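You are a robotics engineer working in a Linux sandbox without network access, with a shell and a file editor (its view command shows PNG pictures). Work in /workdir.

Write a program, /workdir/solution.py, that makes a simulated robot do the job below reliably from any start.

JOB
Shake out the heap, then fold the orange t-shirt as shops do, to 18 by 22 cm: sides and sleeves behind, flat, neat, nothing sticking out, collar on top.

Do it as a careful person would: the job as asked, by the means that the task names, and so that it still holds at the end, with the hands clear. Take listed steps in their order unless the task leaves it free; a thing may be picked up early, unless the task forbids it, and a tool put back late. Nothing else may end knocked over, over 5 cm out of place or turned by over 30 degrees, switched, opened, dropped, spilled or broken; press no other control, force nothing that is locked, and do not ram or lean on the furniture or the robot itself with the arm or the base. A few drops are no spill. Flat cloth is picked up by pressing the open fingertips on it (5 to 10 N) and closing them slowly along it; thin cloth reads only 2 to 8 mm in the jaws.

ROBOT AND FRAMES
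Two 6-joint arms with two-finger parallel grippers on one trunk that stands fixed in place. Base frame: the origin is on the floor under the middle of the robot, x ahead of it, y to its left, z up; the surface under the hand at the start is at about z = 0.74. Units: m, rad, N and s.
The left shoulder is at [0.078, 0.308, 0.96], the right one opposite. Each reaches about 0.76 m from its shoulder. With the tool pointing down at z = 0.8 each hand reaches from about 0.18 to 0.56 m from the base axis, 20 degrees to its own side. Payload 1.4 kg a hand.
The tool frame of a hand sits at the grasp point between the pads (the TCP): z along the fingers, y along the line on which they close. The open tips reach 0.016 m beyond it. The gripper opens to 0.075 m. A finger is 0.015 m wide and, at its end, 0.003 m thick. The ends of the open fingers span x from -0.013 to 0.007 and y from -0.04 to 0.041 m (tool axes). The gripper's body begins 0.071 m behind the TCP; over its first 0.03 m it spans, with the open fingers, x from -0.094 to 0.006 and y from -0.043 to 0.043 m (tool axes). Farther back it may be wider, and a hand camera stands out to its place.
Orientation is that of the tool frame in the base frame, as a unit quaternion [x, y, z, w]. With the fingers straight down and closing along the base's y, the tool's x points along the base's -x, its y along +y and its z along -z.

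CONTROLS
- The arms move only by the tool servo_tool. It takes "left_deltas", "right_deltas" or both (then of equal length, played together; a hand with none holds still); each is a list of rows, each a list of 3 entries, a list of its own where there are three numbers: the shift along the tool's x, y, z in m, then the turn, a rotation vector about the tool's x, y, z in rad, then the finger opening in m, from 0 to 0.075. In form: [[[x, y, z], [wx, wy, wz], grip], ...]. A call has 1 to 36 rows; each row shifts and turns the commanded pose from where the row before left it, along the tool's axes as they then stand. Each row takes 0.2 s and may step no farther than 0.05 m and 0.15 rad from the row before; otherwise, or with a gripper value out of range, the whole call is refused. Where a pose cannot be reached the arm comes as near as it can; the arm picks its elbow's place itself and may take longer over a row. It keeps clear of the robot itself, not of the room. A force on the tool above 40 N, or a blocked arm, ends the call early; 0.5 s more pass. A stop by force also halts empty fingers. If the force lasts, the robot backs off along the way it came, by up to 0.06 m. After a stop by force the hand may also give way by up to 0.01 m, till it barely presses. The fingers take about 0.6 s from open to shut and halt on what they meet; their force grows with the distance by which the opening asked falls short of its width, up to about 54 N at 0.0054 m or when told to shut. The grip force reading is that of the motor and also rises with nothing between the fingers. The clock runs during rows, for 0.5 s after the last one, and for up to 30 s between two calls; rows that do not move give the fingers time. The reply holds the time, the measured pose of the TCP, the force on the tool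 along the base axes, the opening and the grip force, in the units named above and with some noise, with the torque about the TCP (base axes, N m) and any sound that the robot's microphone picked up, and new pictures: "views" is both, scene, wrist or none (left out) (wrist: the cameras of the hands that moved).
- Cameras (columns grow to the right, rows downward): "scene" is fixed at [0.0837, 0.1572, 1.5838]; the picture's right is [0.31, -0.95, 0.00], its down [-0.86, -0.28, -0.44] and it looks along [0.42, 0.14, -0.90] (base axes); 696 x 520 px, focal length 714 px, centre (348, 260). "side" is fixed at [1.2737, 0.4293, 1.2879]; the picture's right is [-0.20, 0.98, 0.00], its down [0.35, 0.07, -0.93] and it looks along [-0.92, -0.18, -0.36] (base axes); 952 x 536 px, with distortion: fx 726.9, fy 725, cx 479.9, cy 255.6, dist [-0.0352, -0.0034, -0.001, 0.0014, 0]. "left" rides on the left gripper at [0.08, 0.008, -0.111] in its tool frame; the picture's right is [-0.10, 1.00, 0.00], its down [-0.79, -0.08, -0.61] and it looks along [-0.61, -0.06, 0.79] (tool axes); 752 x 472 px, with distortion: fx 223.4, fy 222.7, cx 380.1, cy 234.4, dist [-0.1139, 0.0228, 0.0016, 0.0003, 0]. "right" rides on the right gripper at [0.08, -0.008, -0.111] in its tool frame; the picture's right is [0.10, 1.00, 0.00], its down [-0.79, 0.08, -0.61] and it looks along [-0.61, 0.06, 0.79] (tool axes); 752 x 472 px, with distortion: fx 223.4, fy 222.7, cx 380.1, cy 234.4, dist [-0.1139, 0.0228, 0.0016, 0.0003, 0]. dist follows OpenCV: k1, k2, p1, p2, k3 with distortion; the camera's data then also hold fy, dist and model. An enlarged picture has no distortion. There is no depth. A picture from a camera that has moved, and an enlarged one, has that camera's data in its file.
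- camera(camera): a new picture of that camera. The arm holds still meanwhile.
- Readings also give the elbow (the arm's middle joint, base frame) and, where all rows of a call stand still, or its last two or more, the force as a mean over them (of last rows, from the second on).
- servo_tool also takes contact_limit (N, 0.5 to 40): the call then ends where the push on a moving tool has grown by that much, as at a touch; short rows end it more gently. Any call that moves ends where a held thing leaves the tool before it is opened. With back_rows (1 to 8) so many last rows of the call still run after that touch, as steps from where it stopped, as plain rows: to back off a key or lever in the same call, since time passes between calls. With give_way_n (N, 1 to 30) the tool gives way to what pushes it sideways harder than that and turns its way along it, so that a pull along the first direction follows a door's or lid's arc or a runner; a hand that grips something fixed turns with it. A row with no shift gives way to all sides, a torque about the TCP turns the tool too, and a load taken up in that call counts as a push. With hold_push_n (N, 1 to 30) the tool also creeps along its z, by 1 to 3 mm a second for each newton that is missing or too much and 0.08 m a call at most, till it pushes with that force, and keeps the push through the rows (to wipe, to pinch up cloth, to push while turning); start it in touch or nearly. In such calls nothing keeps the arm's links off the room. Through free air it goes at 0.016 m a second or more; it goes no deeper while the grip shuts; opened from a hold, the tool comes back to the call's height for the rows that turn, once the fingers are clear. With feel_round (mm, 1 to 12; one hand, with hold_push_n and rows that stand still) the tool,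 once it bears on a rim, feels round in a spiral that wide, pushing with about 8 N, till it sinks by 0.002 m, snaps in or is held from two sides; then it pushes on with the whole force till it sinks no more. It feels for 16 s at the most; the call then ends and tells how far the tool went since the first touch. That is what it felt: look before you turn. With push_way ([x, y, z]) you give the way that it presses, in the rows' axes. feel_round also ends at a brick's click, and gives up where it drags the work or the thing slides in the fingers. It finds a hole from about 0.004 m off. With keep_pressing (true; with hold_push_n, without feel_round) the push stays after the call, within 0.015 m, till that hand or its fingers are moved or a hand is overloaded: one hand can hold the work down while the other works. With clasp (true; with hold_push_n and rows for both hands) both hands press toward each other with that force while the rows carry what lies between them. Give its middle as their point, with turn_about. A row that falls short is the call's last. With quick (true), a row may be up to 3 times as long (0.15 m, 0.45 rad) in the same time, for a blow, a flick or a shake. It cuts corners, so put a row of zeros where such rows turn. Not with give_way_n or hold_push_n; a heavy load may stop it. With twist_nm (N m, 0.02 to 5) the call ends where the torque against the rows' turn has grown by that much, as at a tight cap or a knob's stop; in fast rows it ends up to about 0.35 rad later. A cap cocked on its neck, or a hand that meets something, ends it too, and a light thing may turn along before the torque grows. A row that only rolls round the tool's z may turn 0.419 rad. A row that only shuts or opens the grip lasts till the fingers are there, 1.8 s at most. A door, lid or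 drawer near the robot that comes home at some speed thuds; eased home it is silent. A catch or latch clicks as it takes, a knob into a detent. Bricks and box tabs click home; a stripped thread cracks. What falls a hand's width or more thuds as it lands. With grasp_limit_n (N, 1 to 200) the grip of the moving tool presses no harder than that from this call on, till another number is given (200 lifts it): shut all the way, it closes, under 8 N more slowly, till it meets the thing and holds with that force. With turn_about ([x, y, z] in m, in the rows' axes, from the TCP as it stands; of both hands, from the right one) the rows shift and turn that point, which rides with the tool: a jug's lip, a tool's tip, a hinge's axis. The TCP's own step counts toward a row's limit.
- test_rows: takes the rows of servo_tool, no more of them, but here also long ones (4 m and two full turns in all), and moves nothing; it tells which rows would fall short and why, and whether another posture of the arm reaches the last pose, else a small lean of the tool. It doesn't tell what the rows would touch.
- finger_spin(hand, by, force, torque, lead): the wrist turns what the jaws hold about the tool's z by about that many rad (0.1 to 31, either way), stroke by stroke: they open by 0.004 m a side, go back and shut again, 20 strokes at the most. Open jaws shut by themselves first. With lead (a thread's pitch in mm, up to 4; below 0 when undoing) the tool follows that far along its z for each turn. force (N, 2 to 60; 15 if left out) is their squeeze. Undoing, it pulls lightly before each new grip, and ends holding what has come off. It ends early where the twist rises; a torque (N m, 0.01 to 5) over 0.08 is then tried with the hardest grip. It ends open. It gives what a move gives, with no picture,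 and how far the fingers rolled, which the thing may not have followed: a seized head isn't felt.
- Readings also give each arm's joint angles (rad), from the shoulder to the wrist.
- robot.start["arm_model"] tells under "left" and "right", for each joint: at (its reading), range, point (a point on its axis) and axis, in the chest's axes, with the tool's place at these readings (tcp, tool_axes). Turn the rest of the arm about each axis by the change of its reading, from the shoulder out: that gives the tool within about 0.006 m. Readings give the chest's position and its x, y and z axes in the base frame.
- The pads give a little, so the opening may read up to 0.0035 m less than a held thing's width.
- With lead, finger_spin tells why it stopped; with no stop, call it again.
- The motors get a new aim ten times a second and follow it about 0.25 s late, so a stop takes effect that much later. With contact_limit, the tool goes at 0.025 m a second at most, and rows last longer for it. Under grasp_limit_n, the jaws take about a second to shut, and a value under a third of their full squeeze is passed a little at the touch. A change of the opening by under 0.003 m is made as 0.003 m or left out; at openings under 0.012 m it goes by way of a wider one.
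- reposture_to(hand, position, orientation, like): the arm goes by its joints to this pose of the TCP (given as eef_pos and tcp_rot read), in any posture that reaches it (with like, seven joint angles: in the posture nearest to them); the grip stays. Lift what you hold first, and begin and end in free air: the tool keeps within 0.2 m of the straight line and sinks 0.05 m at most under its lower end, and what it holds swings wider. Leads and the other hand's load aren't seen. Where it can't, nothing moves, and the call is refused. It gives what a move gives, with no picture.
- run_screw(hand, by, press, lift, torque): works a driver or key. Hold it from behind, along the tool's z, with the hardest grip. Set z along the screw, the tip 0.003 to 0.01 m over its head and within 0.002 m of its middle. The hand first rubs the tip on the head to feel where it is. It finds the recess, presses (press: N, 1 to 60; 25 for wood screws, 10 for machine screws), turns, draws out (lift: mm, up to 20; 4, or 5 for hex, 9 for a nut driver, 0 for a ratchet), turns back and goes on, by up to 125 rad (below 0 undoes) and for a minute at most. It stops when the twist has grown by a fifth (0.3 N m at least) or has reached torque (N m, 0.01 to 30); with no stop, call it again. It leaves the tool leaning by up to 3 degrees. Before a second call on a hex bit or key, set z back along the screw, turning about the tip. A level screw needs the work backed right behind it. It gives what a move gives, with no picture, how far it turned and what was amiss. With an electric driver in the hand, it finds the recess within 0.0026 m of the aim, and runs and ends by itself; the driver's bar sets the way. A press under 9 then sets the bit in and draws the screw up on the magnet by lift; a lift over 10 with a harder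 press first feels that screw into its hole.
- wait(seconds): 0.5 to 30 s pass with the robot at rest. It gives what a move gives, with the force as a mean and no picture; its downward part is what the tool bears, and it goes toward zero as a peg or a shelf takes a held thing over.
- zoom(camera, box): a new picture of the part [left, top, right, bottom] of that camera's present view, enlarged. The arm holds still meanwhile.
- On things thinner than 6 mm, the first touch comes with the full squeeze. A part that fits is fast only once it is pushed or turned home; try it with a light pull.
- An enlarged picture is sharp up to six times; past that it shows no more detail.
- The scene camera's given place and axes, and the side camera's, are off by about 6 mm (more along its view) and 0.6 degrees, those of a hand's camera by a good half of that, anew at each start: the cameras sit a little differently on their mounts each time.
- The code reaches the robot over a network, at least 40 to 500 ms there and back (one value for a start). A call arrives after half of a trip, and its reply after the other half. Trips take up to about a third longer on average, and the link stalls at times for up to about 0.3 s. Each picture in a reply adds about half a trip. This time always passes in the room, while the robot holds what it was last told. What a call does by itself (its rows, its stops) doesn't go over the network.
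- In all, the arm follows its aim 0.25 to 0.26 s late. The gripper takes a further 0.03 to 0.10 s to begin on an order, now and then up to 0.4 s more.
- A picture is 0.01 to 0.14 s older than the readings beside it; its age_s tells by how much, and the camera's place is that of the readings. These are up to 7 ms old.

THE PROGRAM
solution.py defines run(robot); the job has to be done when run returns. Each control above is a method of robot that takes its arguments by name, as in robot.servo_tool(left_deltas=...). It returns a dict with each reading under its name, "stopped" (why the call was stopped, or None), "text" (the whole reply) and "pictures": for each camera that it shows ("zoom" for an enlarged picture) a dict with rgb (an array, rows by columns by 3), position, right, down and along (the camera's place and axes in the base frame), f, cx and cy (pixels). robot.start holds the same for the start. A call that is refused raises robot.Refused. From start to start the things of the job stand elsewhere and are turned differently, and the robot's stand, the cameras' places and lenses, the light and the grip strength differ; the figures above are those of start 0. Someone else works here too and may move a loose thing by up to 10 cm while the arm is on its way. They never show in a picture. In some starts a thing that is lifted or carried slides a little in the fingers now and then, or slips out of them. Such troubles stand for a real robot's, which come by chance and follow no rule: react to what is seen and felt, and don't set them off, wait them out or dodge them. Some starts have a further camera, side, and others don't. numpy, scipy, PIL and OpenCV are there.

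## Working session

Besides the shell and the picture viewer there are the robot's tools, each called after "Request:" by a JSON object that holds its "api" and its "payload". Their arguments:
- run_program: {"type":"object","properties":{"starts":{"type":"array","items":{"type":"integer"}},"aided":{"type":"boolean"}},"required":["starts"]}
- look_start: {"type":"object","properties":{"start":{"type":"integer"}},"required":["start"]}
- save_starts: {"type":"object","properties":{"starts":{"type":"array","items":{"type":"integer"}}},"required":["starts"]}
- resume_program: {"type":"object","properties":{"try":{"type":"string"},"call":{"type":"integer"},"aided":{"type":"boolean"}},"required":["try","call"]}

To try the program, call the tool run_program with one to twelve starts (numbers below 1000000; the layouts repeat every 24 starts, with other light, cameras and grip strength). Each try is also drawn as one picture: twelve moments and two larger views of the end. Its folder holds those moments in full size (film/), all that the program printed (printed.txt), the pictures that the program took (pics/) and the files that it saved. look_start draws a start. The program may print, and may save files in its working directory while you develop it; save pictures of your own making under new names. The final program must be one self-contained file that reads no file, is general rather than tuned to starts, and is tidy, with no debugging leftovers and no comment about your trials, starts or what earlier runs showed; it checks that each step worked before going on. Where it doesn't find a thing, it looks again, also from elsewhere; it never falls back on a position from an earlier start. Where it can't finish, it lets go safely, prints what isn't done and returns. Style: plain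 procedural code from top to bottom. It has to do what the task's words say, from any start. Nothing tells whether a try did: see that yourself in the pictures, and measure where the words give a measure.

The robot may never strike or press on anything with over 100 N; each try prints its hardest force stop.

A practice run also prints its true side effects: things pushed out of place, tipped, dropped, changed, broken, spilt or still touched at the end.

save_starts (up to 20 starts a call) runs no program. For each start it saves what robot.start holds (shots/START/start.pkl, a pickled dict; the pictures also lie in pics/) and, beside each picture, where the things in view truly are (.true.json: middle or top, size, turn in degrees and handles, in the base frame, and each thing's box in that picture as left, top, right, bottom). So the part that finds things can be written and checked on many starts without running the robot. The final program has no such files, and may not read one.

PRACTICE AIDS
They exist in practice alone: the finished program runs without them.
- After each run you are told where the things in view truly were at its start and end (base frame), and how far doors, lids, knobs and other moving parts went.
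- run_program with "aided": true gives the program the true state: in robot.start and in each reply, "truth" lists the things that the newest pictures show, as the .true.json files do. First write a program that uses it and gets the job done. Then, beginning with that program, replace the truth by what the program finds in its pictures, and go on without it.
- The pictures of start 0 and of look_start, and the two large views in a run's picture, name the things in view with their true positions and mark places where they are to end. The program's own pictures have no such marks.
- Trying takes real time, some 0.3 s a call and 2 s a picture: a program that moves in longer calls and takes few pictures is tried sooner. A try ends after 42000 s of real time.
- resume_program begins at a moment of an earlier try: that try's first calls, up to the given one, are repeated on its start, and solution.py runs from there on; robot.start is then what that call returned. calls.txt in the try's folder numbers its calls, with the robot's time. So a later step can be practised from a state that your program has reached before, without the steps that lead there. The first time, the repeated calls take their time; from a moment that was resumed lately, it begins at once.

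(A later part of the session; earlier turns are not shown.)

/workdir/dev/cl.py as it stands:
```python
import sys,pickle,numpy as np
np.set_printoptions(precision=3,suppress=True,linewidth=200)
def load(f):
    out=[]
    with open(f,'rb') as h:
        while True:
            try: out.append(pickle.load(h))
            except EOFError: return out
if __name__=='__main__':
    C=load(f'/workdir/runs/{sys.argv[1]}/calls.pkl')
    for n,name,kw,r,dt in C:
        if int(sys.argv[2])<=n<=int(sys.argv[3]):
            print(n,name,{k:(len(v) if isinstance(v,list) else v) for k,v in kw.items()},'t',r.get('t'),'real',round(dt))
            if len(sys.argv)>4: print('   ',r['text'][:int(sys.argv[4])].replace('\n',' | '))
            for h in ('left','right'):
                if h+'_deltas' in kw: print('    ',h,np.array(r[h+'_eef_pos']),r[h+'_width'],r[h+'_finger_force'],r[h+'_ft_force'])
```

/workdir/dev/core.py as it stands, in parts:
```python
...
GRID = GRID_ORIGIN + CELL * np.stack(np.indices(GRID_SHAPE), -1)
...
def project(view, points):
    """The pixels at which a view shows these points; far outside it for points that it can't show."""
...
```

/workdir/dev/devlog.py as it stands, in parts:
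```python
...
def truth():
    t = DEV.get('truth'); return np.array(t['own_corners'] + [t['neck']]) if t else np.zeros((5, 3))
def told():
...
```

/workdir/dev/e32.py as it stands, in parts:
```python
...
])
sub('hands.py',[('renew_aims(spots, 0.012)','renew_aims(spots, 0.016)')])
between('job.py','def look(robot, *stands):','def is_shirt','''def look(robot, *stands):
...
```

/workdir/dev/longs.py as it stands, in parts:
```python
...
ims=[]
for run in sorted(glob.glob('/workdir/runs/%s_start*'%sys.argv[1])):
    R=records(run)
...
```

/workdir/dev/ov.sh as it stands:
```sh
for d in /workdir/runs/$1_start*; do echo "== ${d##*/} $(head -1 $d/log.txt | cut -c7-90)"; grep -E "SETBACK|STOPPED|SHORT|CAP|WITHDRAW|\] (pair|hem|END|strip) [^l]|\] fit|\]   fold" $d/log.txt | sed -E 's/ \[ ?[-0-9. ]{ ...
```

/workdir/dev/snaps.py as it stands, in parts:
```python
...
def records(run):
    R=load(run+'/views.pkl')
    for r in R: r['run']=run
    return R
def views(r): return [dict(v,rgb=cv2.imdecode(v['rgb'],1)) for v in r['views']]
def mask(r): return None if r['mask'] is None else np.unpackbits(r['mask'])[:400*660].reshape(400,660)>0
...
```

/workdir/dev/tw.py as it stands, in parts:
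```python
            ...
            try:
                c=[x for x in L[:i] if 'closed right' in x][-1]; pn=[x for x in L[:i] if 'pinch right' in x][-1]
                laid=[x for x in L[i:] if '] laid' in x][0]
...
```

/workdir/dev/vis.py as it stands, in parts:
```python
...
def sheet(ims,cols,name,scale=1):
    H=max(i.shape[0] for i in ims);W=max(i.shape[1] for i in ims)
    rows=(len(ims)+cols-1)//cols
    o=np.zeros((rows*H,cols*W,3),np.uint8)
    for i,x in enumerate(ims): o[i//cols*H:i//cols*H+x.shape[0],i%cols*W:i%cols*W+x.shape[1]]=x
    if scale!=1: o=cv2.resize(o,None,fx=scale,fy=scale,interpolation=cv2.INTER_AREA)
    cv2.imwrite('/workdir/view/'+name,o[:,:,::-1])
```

View /workdir/view/a.png

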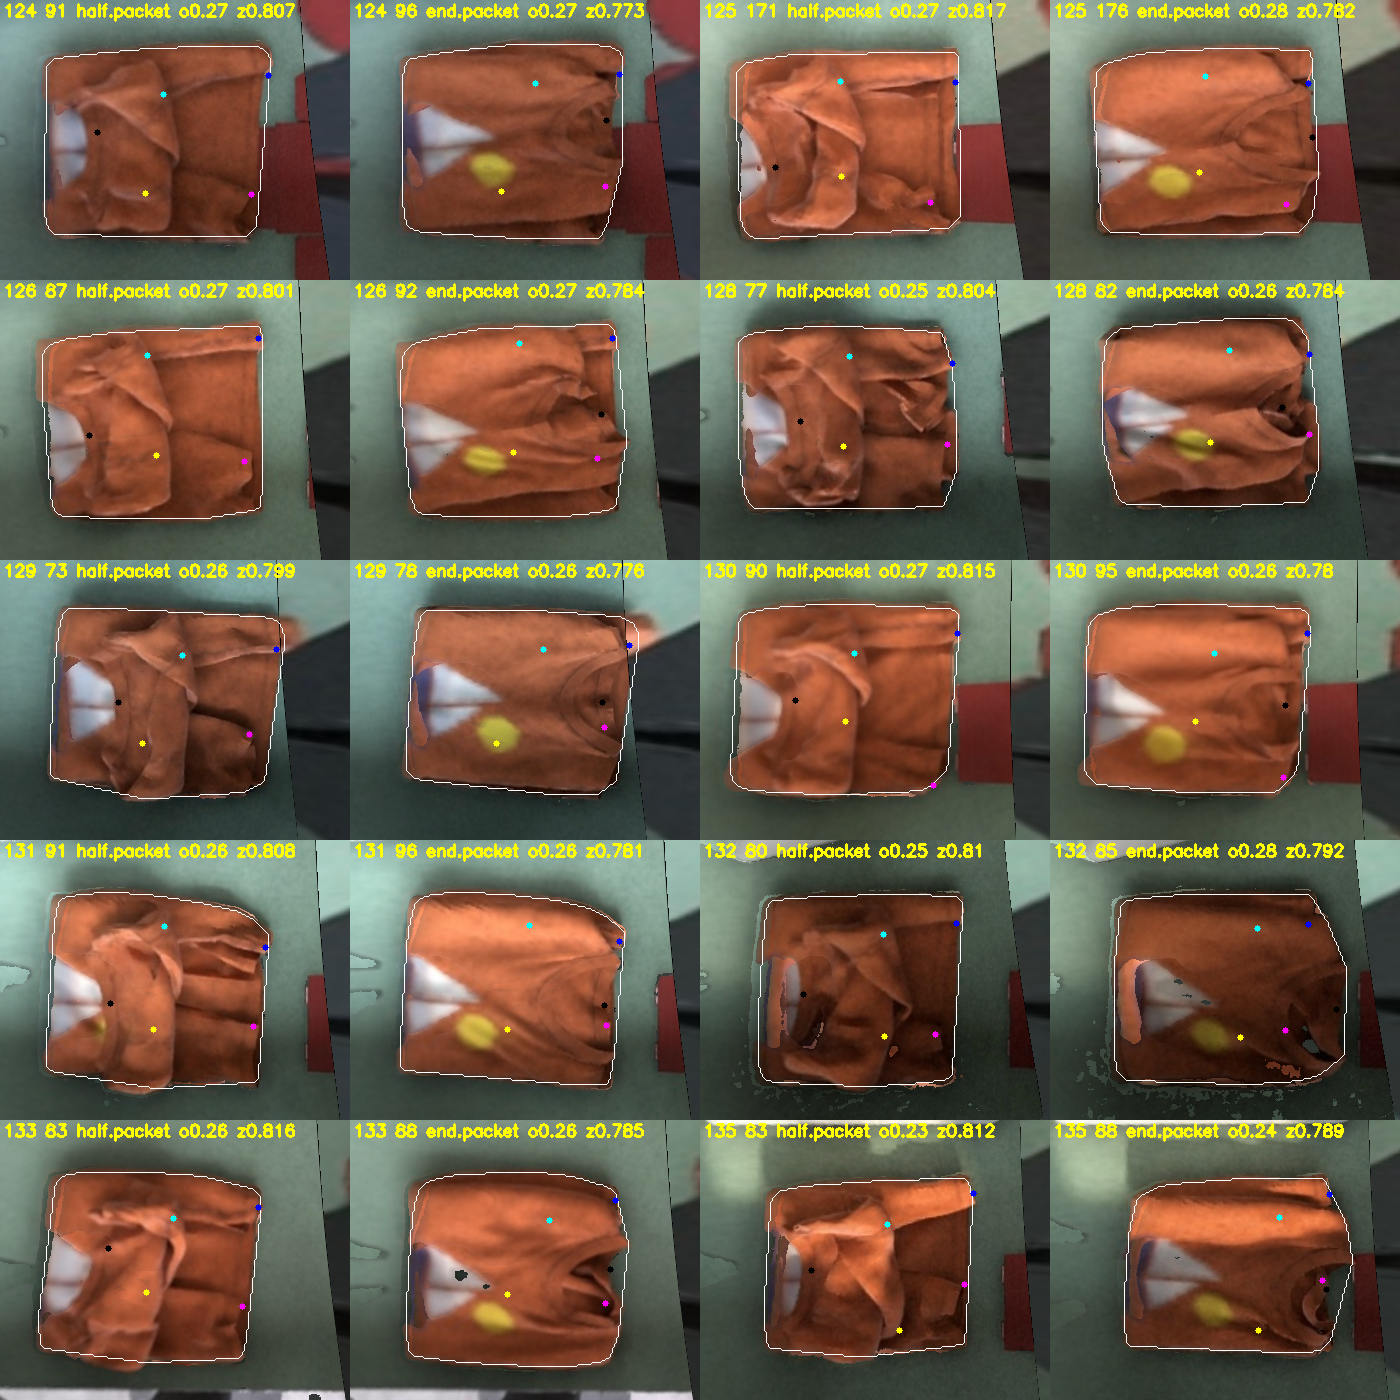

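```bash
cd /workdir/dev; python snaps.py a.png 7 0.72 '032_start1[23][574]' 'flat.look' 0.08 0.66 0.0 0.72 ; for s in 125 127 134; do echo == $s; grep -E "T holds|closed|laid|place|spread|fit|pinch" /workdir/runs/032_start$s/log.txt | sed -E 's/ \[ ?[-0-9. ]{60,}.*//; s/array//g; s/bite 0.028 0.009//' | awk -F'[][ ]' '($2>37 && $2<84) || ($2>111 && $2<136 && '$s'==134)' | grep -v "pinch" | cut -c1-150; done
```

```text
== 125
[40 t91.1] fit 0.0047 [0.269 0.147] 99 face_up False [0, 0, 0, 0, 0] true -1.0
[42 t98.2]   closed left  head -20 tilt 0.04 off 3 lag [ 0.001 -2.262 19.639] 12.6 w 0.0025 54.5
[42 t98.2]   closed right  head 9 tilt 0.52 off 0 lag [ 7.705 18.098 26.037] 4.5 w 0.002 54.1
[42 t98.2]   T holds [([0.082, 0.388]), ([0.095, 0.042])] edge 0.1551
[42 t98.2] place [0.31 0.13] 89.9544 0.0001
[47 t106.9] spread 0.4204
[48 t111.8] laid 0.4204 [('left', ([0.235, 0.564, 0.766]), 0.0022), ('right', ([0.236, 0.158, 0.772]), 0.002)] open 0.64 top 0.783
[51 t121.5] fit 0.0104 [0.281 0.138] 85 face_up True [0, 335, 472, 185, 386] true 1.0
[53 t128.2]   closed left  head -34 tilt 0.04 off 3 lag [-0.235 -0.474 21.112] 8.8 w 0.0022 53.9
[53 t128.2]   closed right  head 3 tilt 0.6 off 7 lag [ 7.794 14.89  24.199] 4.5 w 0.002 54.1
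[53 t128.2]   T holds [([0.08 , 0.386]), ([0.093, 0.067])] edge 0.1298
[53 t128.2] place [0.33 0.22] 89.9544 0.0097
[59 t138.4] spread 0.4209
[60 t143.5] laid 0.4209 [('left', ([0.254, 0.654, 0.767]), 0.0021), ('right', ([0.253, 0.244, 0.77 ]), 0.0018)] open 0.72 top 0.772
[63 t148.9] fit 0.013 [0.38  0.216] 97 face_up False [0, 0, 0, 0, 0] true -1.0
[65 t155.3]   closed left  head 7 tilt 0.04 off 0 lag [ 1.466  5.098 17.699] 10.4 w 0.0025 46.6
[69 t163.9] fit 0.0123 [0.204 0.141] 70 face_up False [0, 0, 0, 0, 0] true -1.0
[77 t185.1]   closed left  head -85 tilt 0.04 off 0 lag [ 1.965  1.054 23.395] 8.4 w 0.0026 53.7
== 127
[38 t77.5] spread 0.4066
[39 t82.5] laid 0.4066 [('left', ([0.227, 0.534, 0.763]), 0.0029), ('right', ([0.234, 0.147, 0.774]), 0.0023)] open 0.59 top 0.777
[42 t91.9] fit 0.0067 [0.283 0.133] 94 face_up True [0, 514, 542, 0, 0] true 1.0
[44 t98.3]   closed left  head -25 tilt 0.04 off 3 lag [ 0.525 -0.65  12.113] 6.3 w 0.0023 56.5
[44 t98.3]   closed right  head 4 tilt 0.52 off 0 lag [ 9.602 14.538 23.49 ] 6.0 w 0.0021 56.4
[44 t98.3]   T holds [([0.082, 0.388]), ([0.095, 0.046])] edge 0.1622
[44 t98.3] place [0.33 0.25] 96.8299 0.0322
[50 t107.4] spread 0.4326
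[51 t112.0] laid 0.4326 [('left', ([0.231, 0.682, 0.765]), 0.0021), ('right', ([0.249, 0.269, 0.772]), 0.0019)] open 0.59 top 0.78
[54 t116.7] fit 0.012 [0.293 0.285] 99 face_up False [0, 0, 0, 0, 0] true -1.0
[56 t122.5]   closed left  head 9 tilt 0.04 off 0 lag [1.589 3.201 7.932] 7.3 w 0.0021 55.7
[60 t130.3] fit 0.0104 [0.218 0.185] 89 face_up False [0, 0, 0, 0, 0] true -1.0
[62 t136.4]   closed left  head -31 tilt 0.04 off 3 lag [-0.023 -0.023 12.449] 7.4 w 0.0023 56.0
[62 t136.4]   closed right  head 179 tilt 0.36 off 0 lag [ 4.894 11.638 24.216] 5.0 w 0.0023 56.2
[62 t136.4]   T holds [([0.081, 0.387]), ([0.095, 0.037])] edge 0.1571
[62 t136.4] place [0.31 0.17] 95.111 0.0445
[66 t145.2] spread 0.3988
[67 t149.8] laid 0.3988 [('left', ([0.227, 0.574, 0.764]), 0.0023), ('right', ([0.237, 0.189, 0.77 ]), 0.0023)] open 0.57 top 0.783
[70 t159.0] fit 0.0134 [0.212 0.177] 87 face_up True [0, 0, 0, 0, 0] true 1.0
[72 t165.3]   closed left  head -32 tilt 0.04 off 3 lag [ 0.776  0.686 12.658] 5.7 w 0.0021 55.4
[72 t165.3]   closed right  head 177 tilt 0.28 off 0 lag [ 5.968 14.464 24.827] 4.2 w 0.0025 56.1
[72 t165.3]   T holds [([0.085, 0.394]), ([0.095, 0.043])] edge 0.1686
[72 t165.3] place [0.33 0.25] 96.8299 0.0303
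[78 t175.7] spread 0.4575
[79 t180.3] laid 0.4575 [('left', ([0.228, 0.711, 0.764]), 0.0021), ('right', ([0.258, 0.268, 0.775]), 0.0023)] open 0.53 top 0.776
[82 t189.6] fit 0.0088 [0.356 0.328] 120 face_up True [0, 454, 223, 0, 0] true 1.0
== 134
[38 t107.8] fit 0.003 [0.304 0.109] 84 face_up False [0, 0, 0, 0, 0] true -1.0
[40 t115.8]   closed left  head -36 tilt 0.04 off 3 lag [ 0.295  0.633 15.579] 5.1 w 0.0022 54.0
[40 t115.8]   closed right  head -6 tilt 0.28 off 0 lag [ 6.425 11.106 17.757] 5.3 w 0.0025 45.9
[40 t115.8]   T holds [([0.079, 0.383]), ([0.095, 0.029])] edge 0.155
[40 t115.8] place [0.31 0.13] 89.9544 0.0001
[44 t125.0] spread 0.3897
[45 t130.4] laid 0.3897 [('left', ([0.233, 0.531, 0.764]), 0.0022), ('right', ([0.236, 0.156, 0.773]), 0.0022)] open 0.69 top 0.777
[48 t141.2] fit 0.0045 [0.272 0.138] 87 face_up True [0, 90, 121, 0, 0] true 1.0
[50 t149.1]   closed left  head -32 tilt 0.04 off 3 lag [ 2.226  0.619 14.155] 6.3 w 0.0022 54.2
[50 t149.1]   closed right  head -3 tilt 0.36 off 0 lag [ 3.931 12.868 18.079] 2.8 w 0.0022 54.1
[50 t149.1]   T holds [([0.078, 0.38 ]), ([0.095, 0.033])] edge 0.1569
[50 t149.1] place [0.33 0.13] 89.9544 0.0001
[54 t158.3] spread 0.3855
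[55 t163.7] laid 0.3855 [('left', ([0.255, 0.53 , 0.763]), 0.0022), ('right', ([0.255, 0.157, 0.77 ]), 0.002)] open 0.71 top 0.772
[58 t174.4] fit 0.011 [0.41  0.145] 118 face_up False [0, 0, 0, 0, 0] true -1.0
[66 t198.5]   closed left  head -79 tilt 0.04 off 0 lag [ 2.093  4.915 22.114] 5.6 w 0.0027 53.9
[73 t220.1]   closed right  head -29 tilt 0.12 off 0 lag [ 2.914  6.952 10.717] 3.2 w 0.0022 53.9
[83 t244.1]   closed right  head 130 tilt 0.12 off 0 lag [ 3.497  7.653 11.345] 5.9 w 0.0025 54.1
[112 t319.2] fit 0.0029 [0.323 0.123] 94 face_up False [0, 0, 0, 0, 0] true -1.0
[114 t327.2]   closed left  head -25 tilt 0.04 off 3 lag [ 1.697  1.04  13.778] 6.0 w 0.0022 54.1
[114 t327.2]   closed right  head 4 tilt 0.52 off 0 lag [ 7.951 11.838 19.954] 5.2 w 0.0018 54.4
[114 t327.2]   T holds [([0.081, 0.386]), ([0.095, 0.031])] edge 0.154
[114 t327.2] place [0.31 0.13] 89.9544 0.0001
[119 t337.3] spread 0.4135
[120 t342.5] laid 0.4135 [('left', ([0.235, 0.553, 0.763]), 0.0022), ('right', ([0.235, 0.159, 0.77 ]), 0.0018)] open 0.6 top 0.78
[123 t348.7] fit 0.0083 [0.24  0.159] 84 face_up True [0, 325, 338, 0, 157] true 1.0
[125 t356.8]   closed left  head -36 tilt 0.04 off 3 lag [-1.184 -0.383 14.712] 7.2 w 0.002 53.8
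[125 t356.8]   closed right  head 1 tilt 0.52 off 7 lag [ 4.728  9.936 19.723] 4.7 w 0.0022 44.7
[125 t356.8]   T holds [([0.074, 0.375]), ([0.093, 0.049])] edge 0.1541
[125 t356.8] place [0.33 0.13] 89.9544 0.0001
[130 t367.0] spread 0.393
[131 t372.2] laid 0.393 [('left', ([0.252, 0.536, 0.764]), 0.002), ('right', ([0.254, 0.155, 0.768]), 0.002)] open 0.69 top 0.772
[134 t378.4] fit 0.0112 [0.404 0.141] 116 face_up False [0, 0, 0, 0, 0] true -1.0
```

View /workdir/view/a.png

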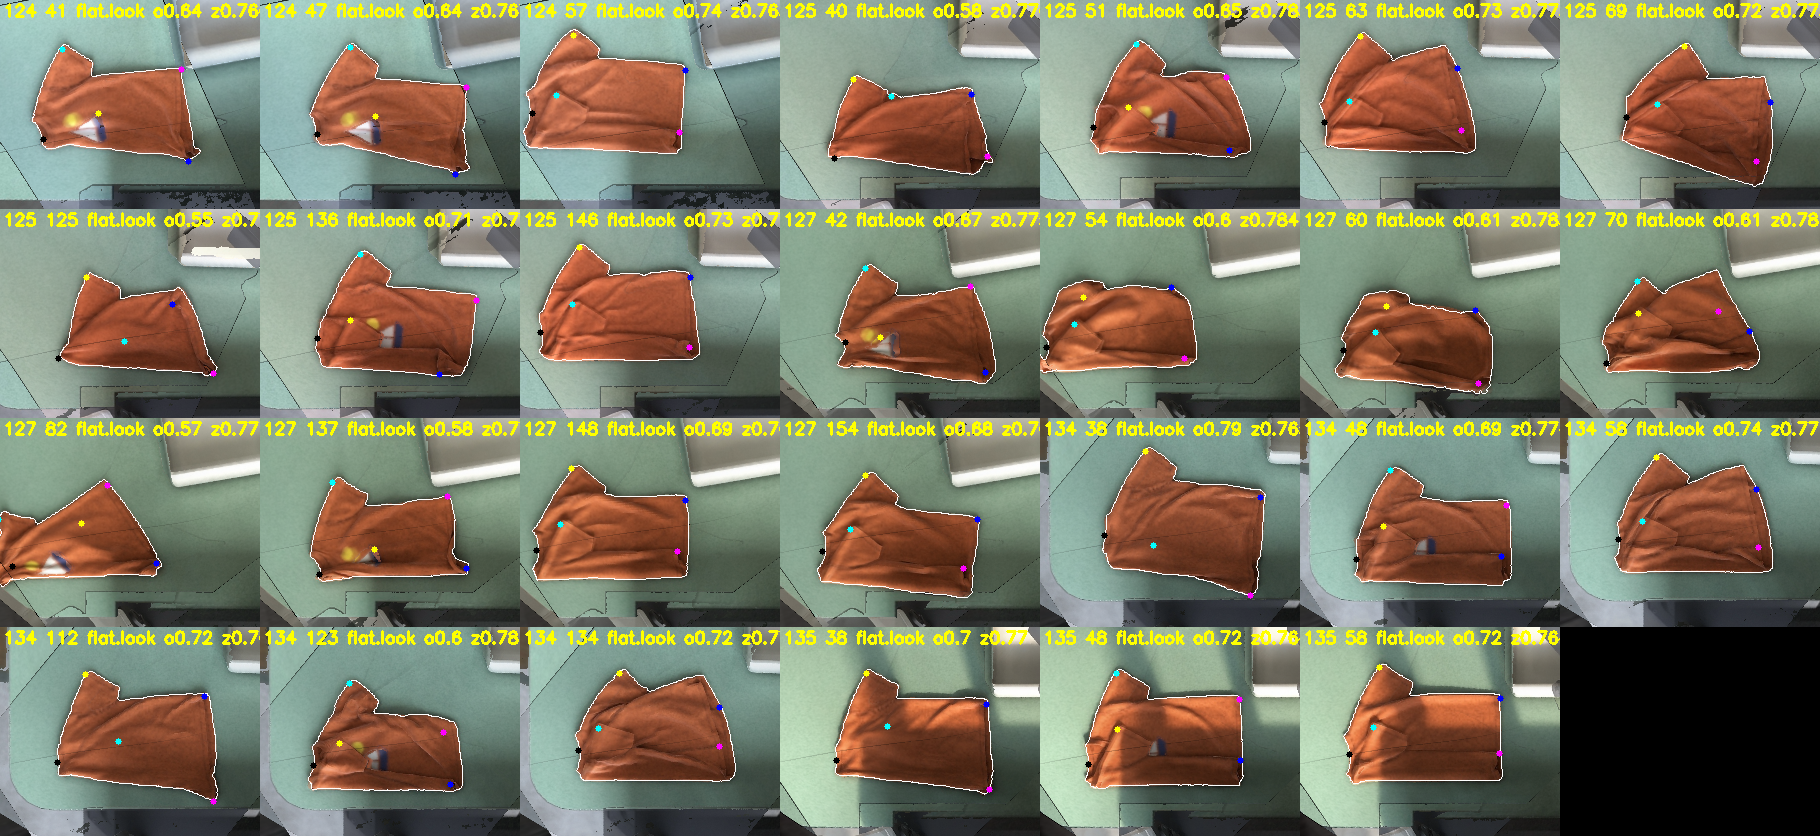

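```bash
cd /workdir/dev; cat > rolled.py <<'E'
import sys,glob,re,pickle,numpy as np,core
from snaps import *
from cl import load
G={}; exec(open('core.py').read()+open('hands.py').read()+open('job.py').read()+open('devlog.py').read(),G)
def roll(r):
    m=mask(r); c=np.array(r['truth']['own_corners'])[:2,:2]; far=c[c[:,0].argmax()]; near=c[c[:,0].argmin()]
    P=core.GRID[m]; d=(far-near)/np.linalg.norm(far-near); n=np.array([-d[1],d[0]]); n=n*np.sign(n[1])
    Q=P[abs((P-far)@n)<0.03]
    return ((Q-far)@d).max()
out=[]
for run in sorted(sum([glob.glob('/workdir/runs/%s_start*'%b) for b in sys.argv[1:]],[])):
    R=records(run); L=open(run+'/log.txt').read().split('\n')
    for k,r in enumerate(R):
        if r['tag'] in('turn.pinch',) and len(r['views'])==2 and k+1<len(R) and R[k+1]['tag']=='flat.look':
            prev=[q for q in R[:k] if q['tag']=='flat.look'][-1]
            l=[x for x in L if x.startswith('[%d '%(r['n']+1)) and 'closed right' in x][0]; p=[x for x in L if x.startswith('[%d '%r['n']) and 'pinch right' in x][0]
            out.append(dict(run=run,n=r['n'],before=roll(prev),after=roll(R[k+1]),k=k,line=l[l.index('head'):],p=p[p.index('right')+6:]))
for o in sorted(out,key=lambda o:o['before']-o['after']): print(o['run'][-12:].replace('_start',' '),o['n'],'%.3f %.3f'%(o['before'],o['after']),o['line'],'|',re.sub(r'\s+',' ',o['p'])[:60])
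pickle.dump(out,open('rolled.pkl','wb'))
E
python rolled.py 029 031 032
```

```text
032 127 61 -0.001 0.153 head 179 tilt 0.36 off 0 lag [ 4.894 11.638 24.216] 5.0 w 0.0023 56.2 | [0.313 0.194] moved [-0.043 -2.067] agreed 101.0 shift [ 2.2
029 103 96 0.012 0.081 head 44 tilt 0.6 off 50 lag [ 4.33  15.132 25.043] 3.8 w 0.0021 55.4 | [0.355 0.241] moved [-0.513 -4.61 ] agreed 18.0 shift [ -1.3
029 111 54 0.014 0.067 head 1 tilt 0.52 off 0 lag [ 5.015  5.155 25.851] 6.8 w 0.0018 58.8 | [0.39 0.148] moved [ 0.002 -0.165] agreed 32.0 shift [ 2.003
032 125 52 0.016 0.066 head 3 tilt 0.6 off 7 lag [ 7.794 14.89  24.199] 4.5 w 0.002 54.1 | [0.379 0.171] moved [-0.134 -1.656] agreed 42.0 shift [-5.04
032 134 49 0.015 0.060 head -3 tilt 0.36 off 0 lag [ 3.931 12.868 18.079] 2.8 w 0.0022 54.1 | [0.367 0.14 ] moved [-0.113 -2.226] agreed 75.0 shift [ 5.48
032 134 113 0.011 0.053 head 4 tilt 0.52 off 0 lag [ 7.951 11.838 19.954] 5.2 w 0.0018 54.4 | [0.418 0.135] moved [ 0.207 -2.993] agreed 51.0 shift [ 6.91
032 133 40 -0.004 0.018 head 4 tilt 0.44 off 0 lag [ 9.509 16.095 26.893] 5.2 w 0.0024 57.8 | [0.432 0.11 ] moved [ 0.141 -2.037] agreed 59.0 shift [ 7.37
031 119 78 0.005 0.022 head -12 tilt 0.52 off 0 lag [-2.371  8.164 25.119] 5.7 w 0.0025 53.9 | [0.356 0.15 ] moved [-0.389 -1.91 ] agreed 58.0 shift [ 1.13
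029 111 142 0.003 0.017 head 11 tilt 0.6 off 14 lag [ 6.023  6.148 28.609] 7.1 w 0.0018 55.3 | [0.416 0.173] moved [-0.066 -1.296] agreed 15.0 shift [ 1.23
031 114 51 0.001 0.015 head -1 tilt 0.36 off 0 lag [12.57   7.787 24.68 ] 4.5 w 0.0027 48.8 | [0.381 0.126] moved [-0.077 -3.715] agreed 68.0 shift [ 5.94
032 133 50 0.018 0.032 head 2 tilt 0.36 off 0 lag [ 9.546 14.666 25.307] 3.9 w 0.0026 58.7 | [0.394 0.12 ] moved [ 0.089 -2.259] agreed 76.0 shift [ 8.06
031 112 74 0.021 0.034 head 2 tilt 0.44 off 0 lag [10.465 14.843 23.331] 5.3 w 0.0022 54.1 | [0.411 0.128] moved [ 0.011 -0.279] agreed 86.0 shift [ 5.07
031 112 51 -0.001 0.010 head 2 tilt 0.44 off 0 lag [ 5.521  9.206 24.915] 4.4 w 0.0024 54.1 | [0.397 0.128] moved [ 0.074 -1.886] agreed 93.0 shift [ 3.65
031 116 49 0.003 0.014 head -3 tilt 0.52 off 0 lag [ 9.318 15.683 26.983] 5.1 w 0.0024 55.1 | [0.35 0.165] moved [-0.136 -2.684] agreed 57.0 shift [ 4.961
032 127 138 0.002 0.014 head 6 tilt 0.6 off 0 lag [ 9.676 13.999 25.594] 4.8 w 0.0023 56.5 | [0.378 0.183] moved [ 0.157 -1.582] agreed 34.0 shift [-2.43
029 105 43 0.013 0.024 head 6 tilt 0.6 off 7 lag [ 8.217 14.559 29.18 ] 4.9 w 0.0022 50.4 | [0.398 0.17 ] moved [-0.073 -3.509] agreed 45.0 shift [-1.40
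032 124 48 0.006 0.017 head -5 tilt 0.44 off 0 lag [ 5.035 12.876 22.182] 5.1 w 0.0019 55.2 | [0.363 0.153] moved [-0.257 -3.176] agreed 52.0 shift [ 4.40
031 121 51 -0.000 0.011 head -1 tilt 0.44 off 0 lag [ 7.741 12.012 21.332] 5.6 w 0.0029 55.0 | [0.396 0.128] moved [-0.078 -3.748] agreed 54.0 shift [ 2.07
029 108 52 0.015 0.026 head 4 tilt 0.52 off 0 lag [10.139 14.165 25.092] 5.2 w 0.0031 45.4 | [0.41 0.146] moved [ 0.161 -2.326] agreed 33.0 shift [-0.191
031 122 51 0.006 0.017 head 11 tilt 0.6 off 14 lag [ 6.379 16.934 25.708] 5.1 w 0.003 55.9 | [0.374 0.194] moved [-0.18 -3.54] agreed 31.0 shift [-3.933 
031 123 42 0.001 0.011 head 6 tilt 0.6 off 14 lag [ 8.486 14.516 25.405] 5.3 w 0.0028 53.3 | [0.376 0.186] moved [-0.298 -2.105] agreed 29.0 shift [-0.24
029 109 50 0.001 0.012 head 2 tilt 0.36 off 0 lag [ 7.408 15.475 27.224] 5.4 w 0.0029 57.8 | [0.4 0.124] moved [ 0.065 -1.666] agreed 79.0 shift [ 7.012 
031 112 63 0.010 0.021 head 1 tilt 0.52 off 0 lag [ 5.485 17.817 26.238] 3.0 w 0.0025 54.4 | [0.412 0.144] moved [ 0.018 -1.941] agreed 69.0 shift [ 4.57
031 113 51 0.012 0.023 head 1 tilt 0.2 off 0 lag [ 5.039 11.56  20.585] 6.1 w 0.0031 50.9 | [0.358 0.124] moved [ 0.036 -3.878] agreed 76.0 shift [-2.26
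031 120 43 0.005 0.015 head 9 tilt 0.6 off 7 lag [10.504 18.088 29.342] 5.3 w 0.0031 53.3 | [0.396 0.172] moved [ 0.086 -2.205] agreed 47.0 shift [ 0.94
032 128 44 0.005 0.014 head 4 tilt 0.6 off 7 lag [ 8.805 18.632 30.58 ] 5.4 w 0.0024 53.5 | [0.391 0.166] moved [-0.088 -1.727] agreed 51.0 shift [-3.96
032 126 52 0.005 0.014 head -1 tilt 0.52 off 0 lag [ 8.572 14.356 25.334] 3.6 w 0.0027 59.8 | [0.376 0.154] moved [-0.038 -1.838] agreed 57.0 shift [-1.87
029 107 50 0.001 0.010 head 8 tilt 0.6 off 7 lag [ 8.44  17.735 26.774] 4.9 w 0.0022 52.5 | [0.394 0.178] moved [ 0.019 -2.093] agreed 30.0 shift [-6.37
032 134 124 0.053 0.061 head 1 tilt 0.52 off 7 lag [ 4.728  9.936 19.723] 4.7 w 0.0022 44.7 | [0.337 0.171] moved [-0.161 -1.451] agreed 67.0 shift [ 4.03
029 109 65 0.012 0.019 head 2 tilt 0.52 off 0 lag [10.947 12.761 28.821] 4.4 w 0.0029 56.1 | [0.442 0.128] moved [ 0.059 -1.507] agreed 55.0 shift [ 5.80
029 101 52 0.005 0.011 head -1 tilt 0.36 off 0 lag [ 4.752 14.284 23.133] 5.4 w 0.0031 54.3 | [0.379 0.127] moved [-0.062 -2.97 ] agreed 58.0 shift [-1.21
029 108 42 0.010 0.015 head 2 tilt 0.6 off 0 lag [ 9.629 15.165 26.753] 4.2 w 0.0026 53.2 | [0.411 0.152] moved [ 0.092 -2.345] agreed 29.0 shift [ 0.01
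032 132 51 0.007 0.013 head 1 tilt 0.36 off 0 lag [ 6.505 17.307 24.252] 4.4 w 0.0029 52.6 | [0.38 0.137] moved [ 0.027 -2.913] agreed 56.0 shift [-1.082
029 106 52 0.007 0.013 head -3 tilt 0.36 off 0 lag [ 7.467 13.185 23.168] 4.6 w 0.0032 60.2 | [0.377 0.128] moved [-0.079 -1.549] agreed 63.0 shift [ 2.51
031 119 43 0.011 0.016 head 15 tilt 0.6 off 14 lag [ 7.862 16.702 32.218] 5.6 w 0.0025 54.0 | [0.404 0.176] moved [-0.001 0.115] agreed 11.0 shift [ 0.175
029 102 50 0.011 0.016 head -1 tilt 0.6 off 0 lag [ 8.497 14.625 24.746] 5.1 w 0.0028 59.6 | [0.388 0.16 ] moved [-0.046 -2.21 ] agreed 28.0 shift [-2.16
032 131 57 0.006 0.010 head 6 tilt 0.6 off 7 lag [ 9.97  16.195 26.421] 5.1 w 0.0028 59.6 | [0.388 0.17 ] moved [-0.077 -3.711] agreed 36.0 shift [ 6.24
031 117 42 0.006 0.010 head -5 tilt 0.52 off 0 lag [ 8.55  12.256 22.672] 5.0 w 0.003 56.9 | [0.395 0.142] moved [-0.169 -2.088] agreed 78.0 shift [ 1.32
031 115 52 0.009 0.013 head -5 tilt 0.6 off 0 lag [ 7.67  14.428 26.176] 4.7 w 0.0029 42.6 | [0.378 0.165] moved [-0.227 -2.805] agreed 38.0 shift [-6.77
031 119 61 0.005 0.009 head -6 tilt 0.44 off 0 lag [ 4.052 13.583 25.384] 6.3 w 0.0027 53.7 | [0.356 0.153] moved [-0.262 -2.358] agreed 52.0 shift [ 6.16
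032 125 137 0.013 0.016 head -6 tilt 0.36 off 0 lag [ 5.421 17.527 23.84 ] 7.0 w 0.0032 53.9 | [0.364 0.129] moved [-0.098 -0.877] agreed 71.0 shift [-4.65
032 135 49 0.011 0.012 head 9 tilt 0.6 off 7 lag [10.45  17.436 31.076] 4.9 w 0.0024 58.7 | [0.413 0.166] moved [ 0.075 -1.909] agreed 20.0 shift [ 7.41
029 111 40 0.013 0.014 head -3 tilt 0.52 off 0 lag [11.575 15.467 25.868] 5.0 w 0.0022 58.8 | [0.413 0.129] moved [-0.134 -2.64 ] agreed 29.0 shift [ 5.46
032 131 47 0.006 0.006 head -3 tilt 0.44 off 0 lag [ 8.649 14.669 23.787] 2.8 w 0.002 59.8 | [0.384 0.133] moved [-0.172 -3.38 ] agreed 56.0 shift [ 5.54
031 115 42 0.010 0.009 head -3 tilt 0.52 off 0 lag [ 8.336 13.74  24.874] 4.6 w 0.0022 52.8 | [0.387 0.152] moved [-0.111 -2.175] agreed 44.0 shift [-3.56
032 129 44 0.016 0.014 head 11 tilt 0.6 off 0 lag [ 7.944 14.827 27.896] 3.8 w 0.0026 50.0 | [0.385 0.183] moved [ 0.648 -3.385] agreed 44.0 shift [-4.08
032 127 43 0.003 0.001 head 4 tilt 0.52 off 0 lag [ 9.602 14.538 23.49 ] 6.0 w 0.0021 56.4 | [0.377 0.159] moved [ 0.086 -1.235] agreed 43.0 shift [-2.91
032 126 42 0.008 0.005 head 8 tilt 0.6 off 7 lag [11.332 14.884 26.157] 3.1 w 0.0023 56.1 | [0.406 0.17 ] moved [ 0.019 -2.051] agreed 28.0 shift [ 0.68
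029 100 151 0.012 0.009 head 3 tilt 0.6 off 7 lag [ 9.694 16.825 25.112] 4.5 w 0.0025 54.9 | [0.374 0.169] moved [-0.107 -1.325] agreed 40.0 shift [ 3.18
031 121 41 0.005 -0.000 head -5 tilt 0.44 off 0 lag [ 9.113 12.104 21.068] 5.8 w 0.0023 55.0 | [0.404 0.119] moved [-0.248 -3.067] agreed 55.0 shift [ 2.02
029 109 40 0.007 0.001 head -6 tilt 0.36 off 0 lag [ 9.542 15.536 26.985] 4.5 w 0.0027 52.8 | [0.406 0.099] moved [-0.137 -1.229] agreed 77.0 shift [ 5.23
031 112 41 0.005 -0.001 head -5 tilt 0.44 off 0 lag [11.035 14.504 23.153] 6.0 w 0.0022 54.0 | [0.418 0.115] moved [-0.247 -3.055] agreed 90.0 shift [ 4.04
029 106 42 0.014 0.007 head -3 tilt 0.52 off 0 lag [ 9.268 16.337 26.14 ] 4.0 w 0.0024 59.8 | [0.407 0.139] moved [-0.171 -3.369] agreed 39.0 shift [ 2.53
032 135 39 0.018 0.011 head 2 tilt 0.52 off 0 lag [10.888 15.231 29.388] 4.8 w 0.0021 58.5 | [0.41 0.144] moved [ 0.094 -2.407] agreed 29.0 shift [ 8.066
031 113 41 0.019 0.012 head 4 tilt 0.6 off 0 lag [ 9.193 15.306 25.584] 5.3 w 0.0026 50.7 | [0.413 0.159] moved [ 0.184 -2.658] agreed 34.0 shift [-2.49
032 134 39 0.022 0.015 head -6 tilt 0.28 off 0 lag [ 6.425 11.106 17.757] 5.3 w 0.0025 45.9 | [0.399 0.103] moved [-0.342 -3.074] agreed 74.0 shift [ 5.53
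032 132 41 0.016 0.007 head 2 tilt 0.52 off 0 lag [10.685 15.506 25.765] 4.6 w 0.0022 53.2 | [0.414 0.134] moved [ 0.06 -1.525] agreed 34.0 shift [-0.966
032 130 40 0.061 0.052 head -8 tilt 0.36 off 0 lag [ 8.583 15.832 24.473] 6.0 w 0.0029 59.7 | [0.383 0.117] moved [-0.121 -0.854] agreed 64.0 shift [ 2.29
032 125 41 0.026 0.016 head 9 tilt 0.52 off 0 lag [ 7.705 18.098 26.037] 4.5 w 0.002 54.1 | [0.361 0.178] moved [ 0.315 -1.963] agreed 54.0 shift [-5.27
031 114 41 0.012 0.001 head 2 tilt 0.44 off 0 lag [11.098 15.479 25.606] 5.0 w 0.0022 51.0 | [0.408 0.126] moved [ 0.08 -2.033] agreed 55.0 shift [ 3.124
029 107 40 0.016 0.001 head 4 tilt 0.6 off 7 lag [10.96  14.967 26.757] 4.2 w 0.0024 59.9 | [0.41 0.165] moved [-0.17 -3.336] agreed 24.0 shift [-5.917 
029 102 40 0.028 0.011 head 1 tilt 0.6 off 0 lag [ 6.756 13.137 24.325] 4.3 w 0.0022 52.7 | [0.398 0.156] moved [ 0.019 -2.044] agreed 29.0 shift [-2.14
029 101 42 0.022 0.005 head 1 tilt 0.6 off 0 lag [10.855 16.667 26.643] 4.5 w 0.0025 53.6 | [0.397 0.156] moved [ 0.019 -2.108] agreed 37.0 shift [ 0.94
029 104 44 0.035 0.012 head 11 tilt 0.6 off 7 lag [ 7.73  18.013 27.138] 4.4 w 0.0029 53.9 | [0.392 0.183] moved [ 0.045 -0.65 ] agreed 42.0 shift [-5.76
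029 100 141 0.036 0.012 head 2 tilt 0.44 off 0 lag [ 4.8   15.373 21.451] 4.7 w 0.0029 55.8 | [0.384 0.147] moved [ 0.179 -4.56 ] agreed 56.0 shift [ 1.46
032 130 51 0.052 0.027 head 1 tilt 0.6 off 0 lag [11.312 15.399 27.796] 6.4 w 0.0025 59.8 | [0.409 0.148] moved [ 0.018 -1.996] agreed 30.0 shift [ 1.75
031 122 40 0.032 0.006 head 1 tilt 0.6 off 7 lag [ 7.309 16.    24.415] 4.5 w 0.0022 56.1 | [0.377 0.169] moved [-0.366 -3.293] agreed 36.0 shift [-4.59
032 125 126 0.055 0.013 head 11 tilt 0.6 off 0 lag [ 6.915 19.699 27.708] 5.2 w 0.0039 41.3 | [0.387 0.189] moved [ 0.512 -2.676] agreed 26.0 shift [-6.97
029 103 85 0.112 0.012 head -6 tilt 0.6 off 0 lag [ 6.427 16.121 23.223] 4.5 w 0.0023 56.6 | [0.362 0.16 ] moved [-0.226 -2.034] agreed 47.0 shift [-3.12
032 127 71 0.153 0.022 head 177 tilt 0.28 off 0 lag [ 5.968 14.464 24.827] 4.2 w 0.0025 56.1 | [0.308 0.188] moved [-0.019 -0.381] agreed 95.0 shift [ 1.22
```

```bash
cd /workdir/dev; cat > close.py <<'E'
import pickle,numpy as np,cv2,core,sys
from snaps import *
out=sorted(pickle.load(open('rolled.pkl','rb')),key=lambda o:o['before']-o['after'])
sel=out[:7]+out[14:42:2]
ims=[]; cache={}
for o in sel:
    if o['run'] not in cache: cache={o['run']:records(o['run'])}
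    r=cache[o['run']][o['k']]; v=[v for v in views(r) if v['camera']=='right'][0]; p=r['marks'][1]
    res=0.0005; X,Y=np.meshgrid(p[0]+np.arange(0.075,-0.075,-res),p[1]+np.arange(0.07,-0.04,-res),indexing='ij')
    im=cv2.remap(v['rgb'],core.project(v,np.dstack([X,Y,X*0+0.743])).astype(np.float32),None,cv2.INTER_CUBIC)
    im=np.clip(im*(200/np.percentile(im[...,0],90)),0,255).astype(np.uint8)
    for dy in (-0.009,0.028): cv2.line(im,(int((0.07-dy)/res),135),(int((0.07-dy)/res),165),(0,255,255),1)
    cv2.putText(im,'%s %d %.3f'%(o['run'][-3:],o['n'],o['after']-o['before']),(3,16),0,0.55,(255,255,0),2); ims.append(im)
sheet(ims,7,'a.png',1)
E
python close.py
```

```text
(no output)
```

View /workdir/view/a.png

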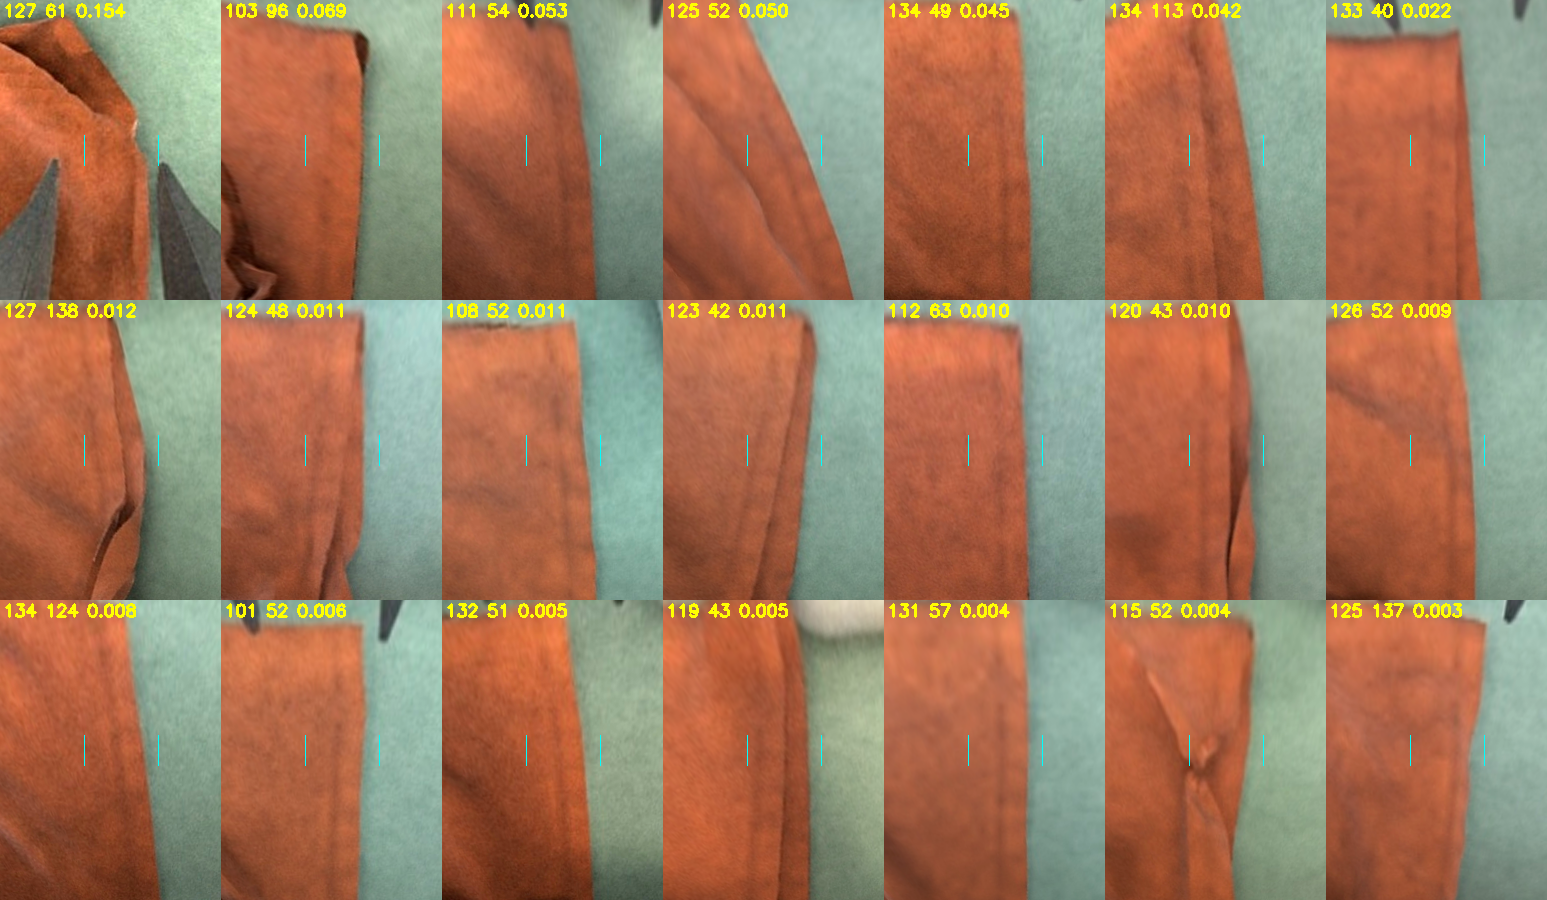

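```bash
cd /workdir/dev; ls /workdir/runs/032_start132/film; python -c "
import cv2
print(cv2.imread('/workdir/runs/032_start132/film.png').shape)
"; ls /workdir/runs/032_start1*/pics | grep side | sort | uniq -c
```

```text
00_0s.png
01_19s.png
02_36s.png
03_57s.png
04_76s.png
05_92s.png
06_109s.png
07_138s.png
08_159s.png
09_182s.png
10_206s.png
11_243s.png
(1000, 1280, 3)
     12 000_side.json
     12 000_side.png
```

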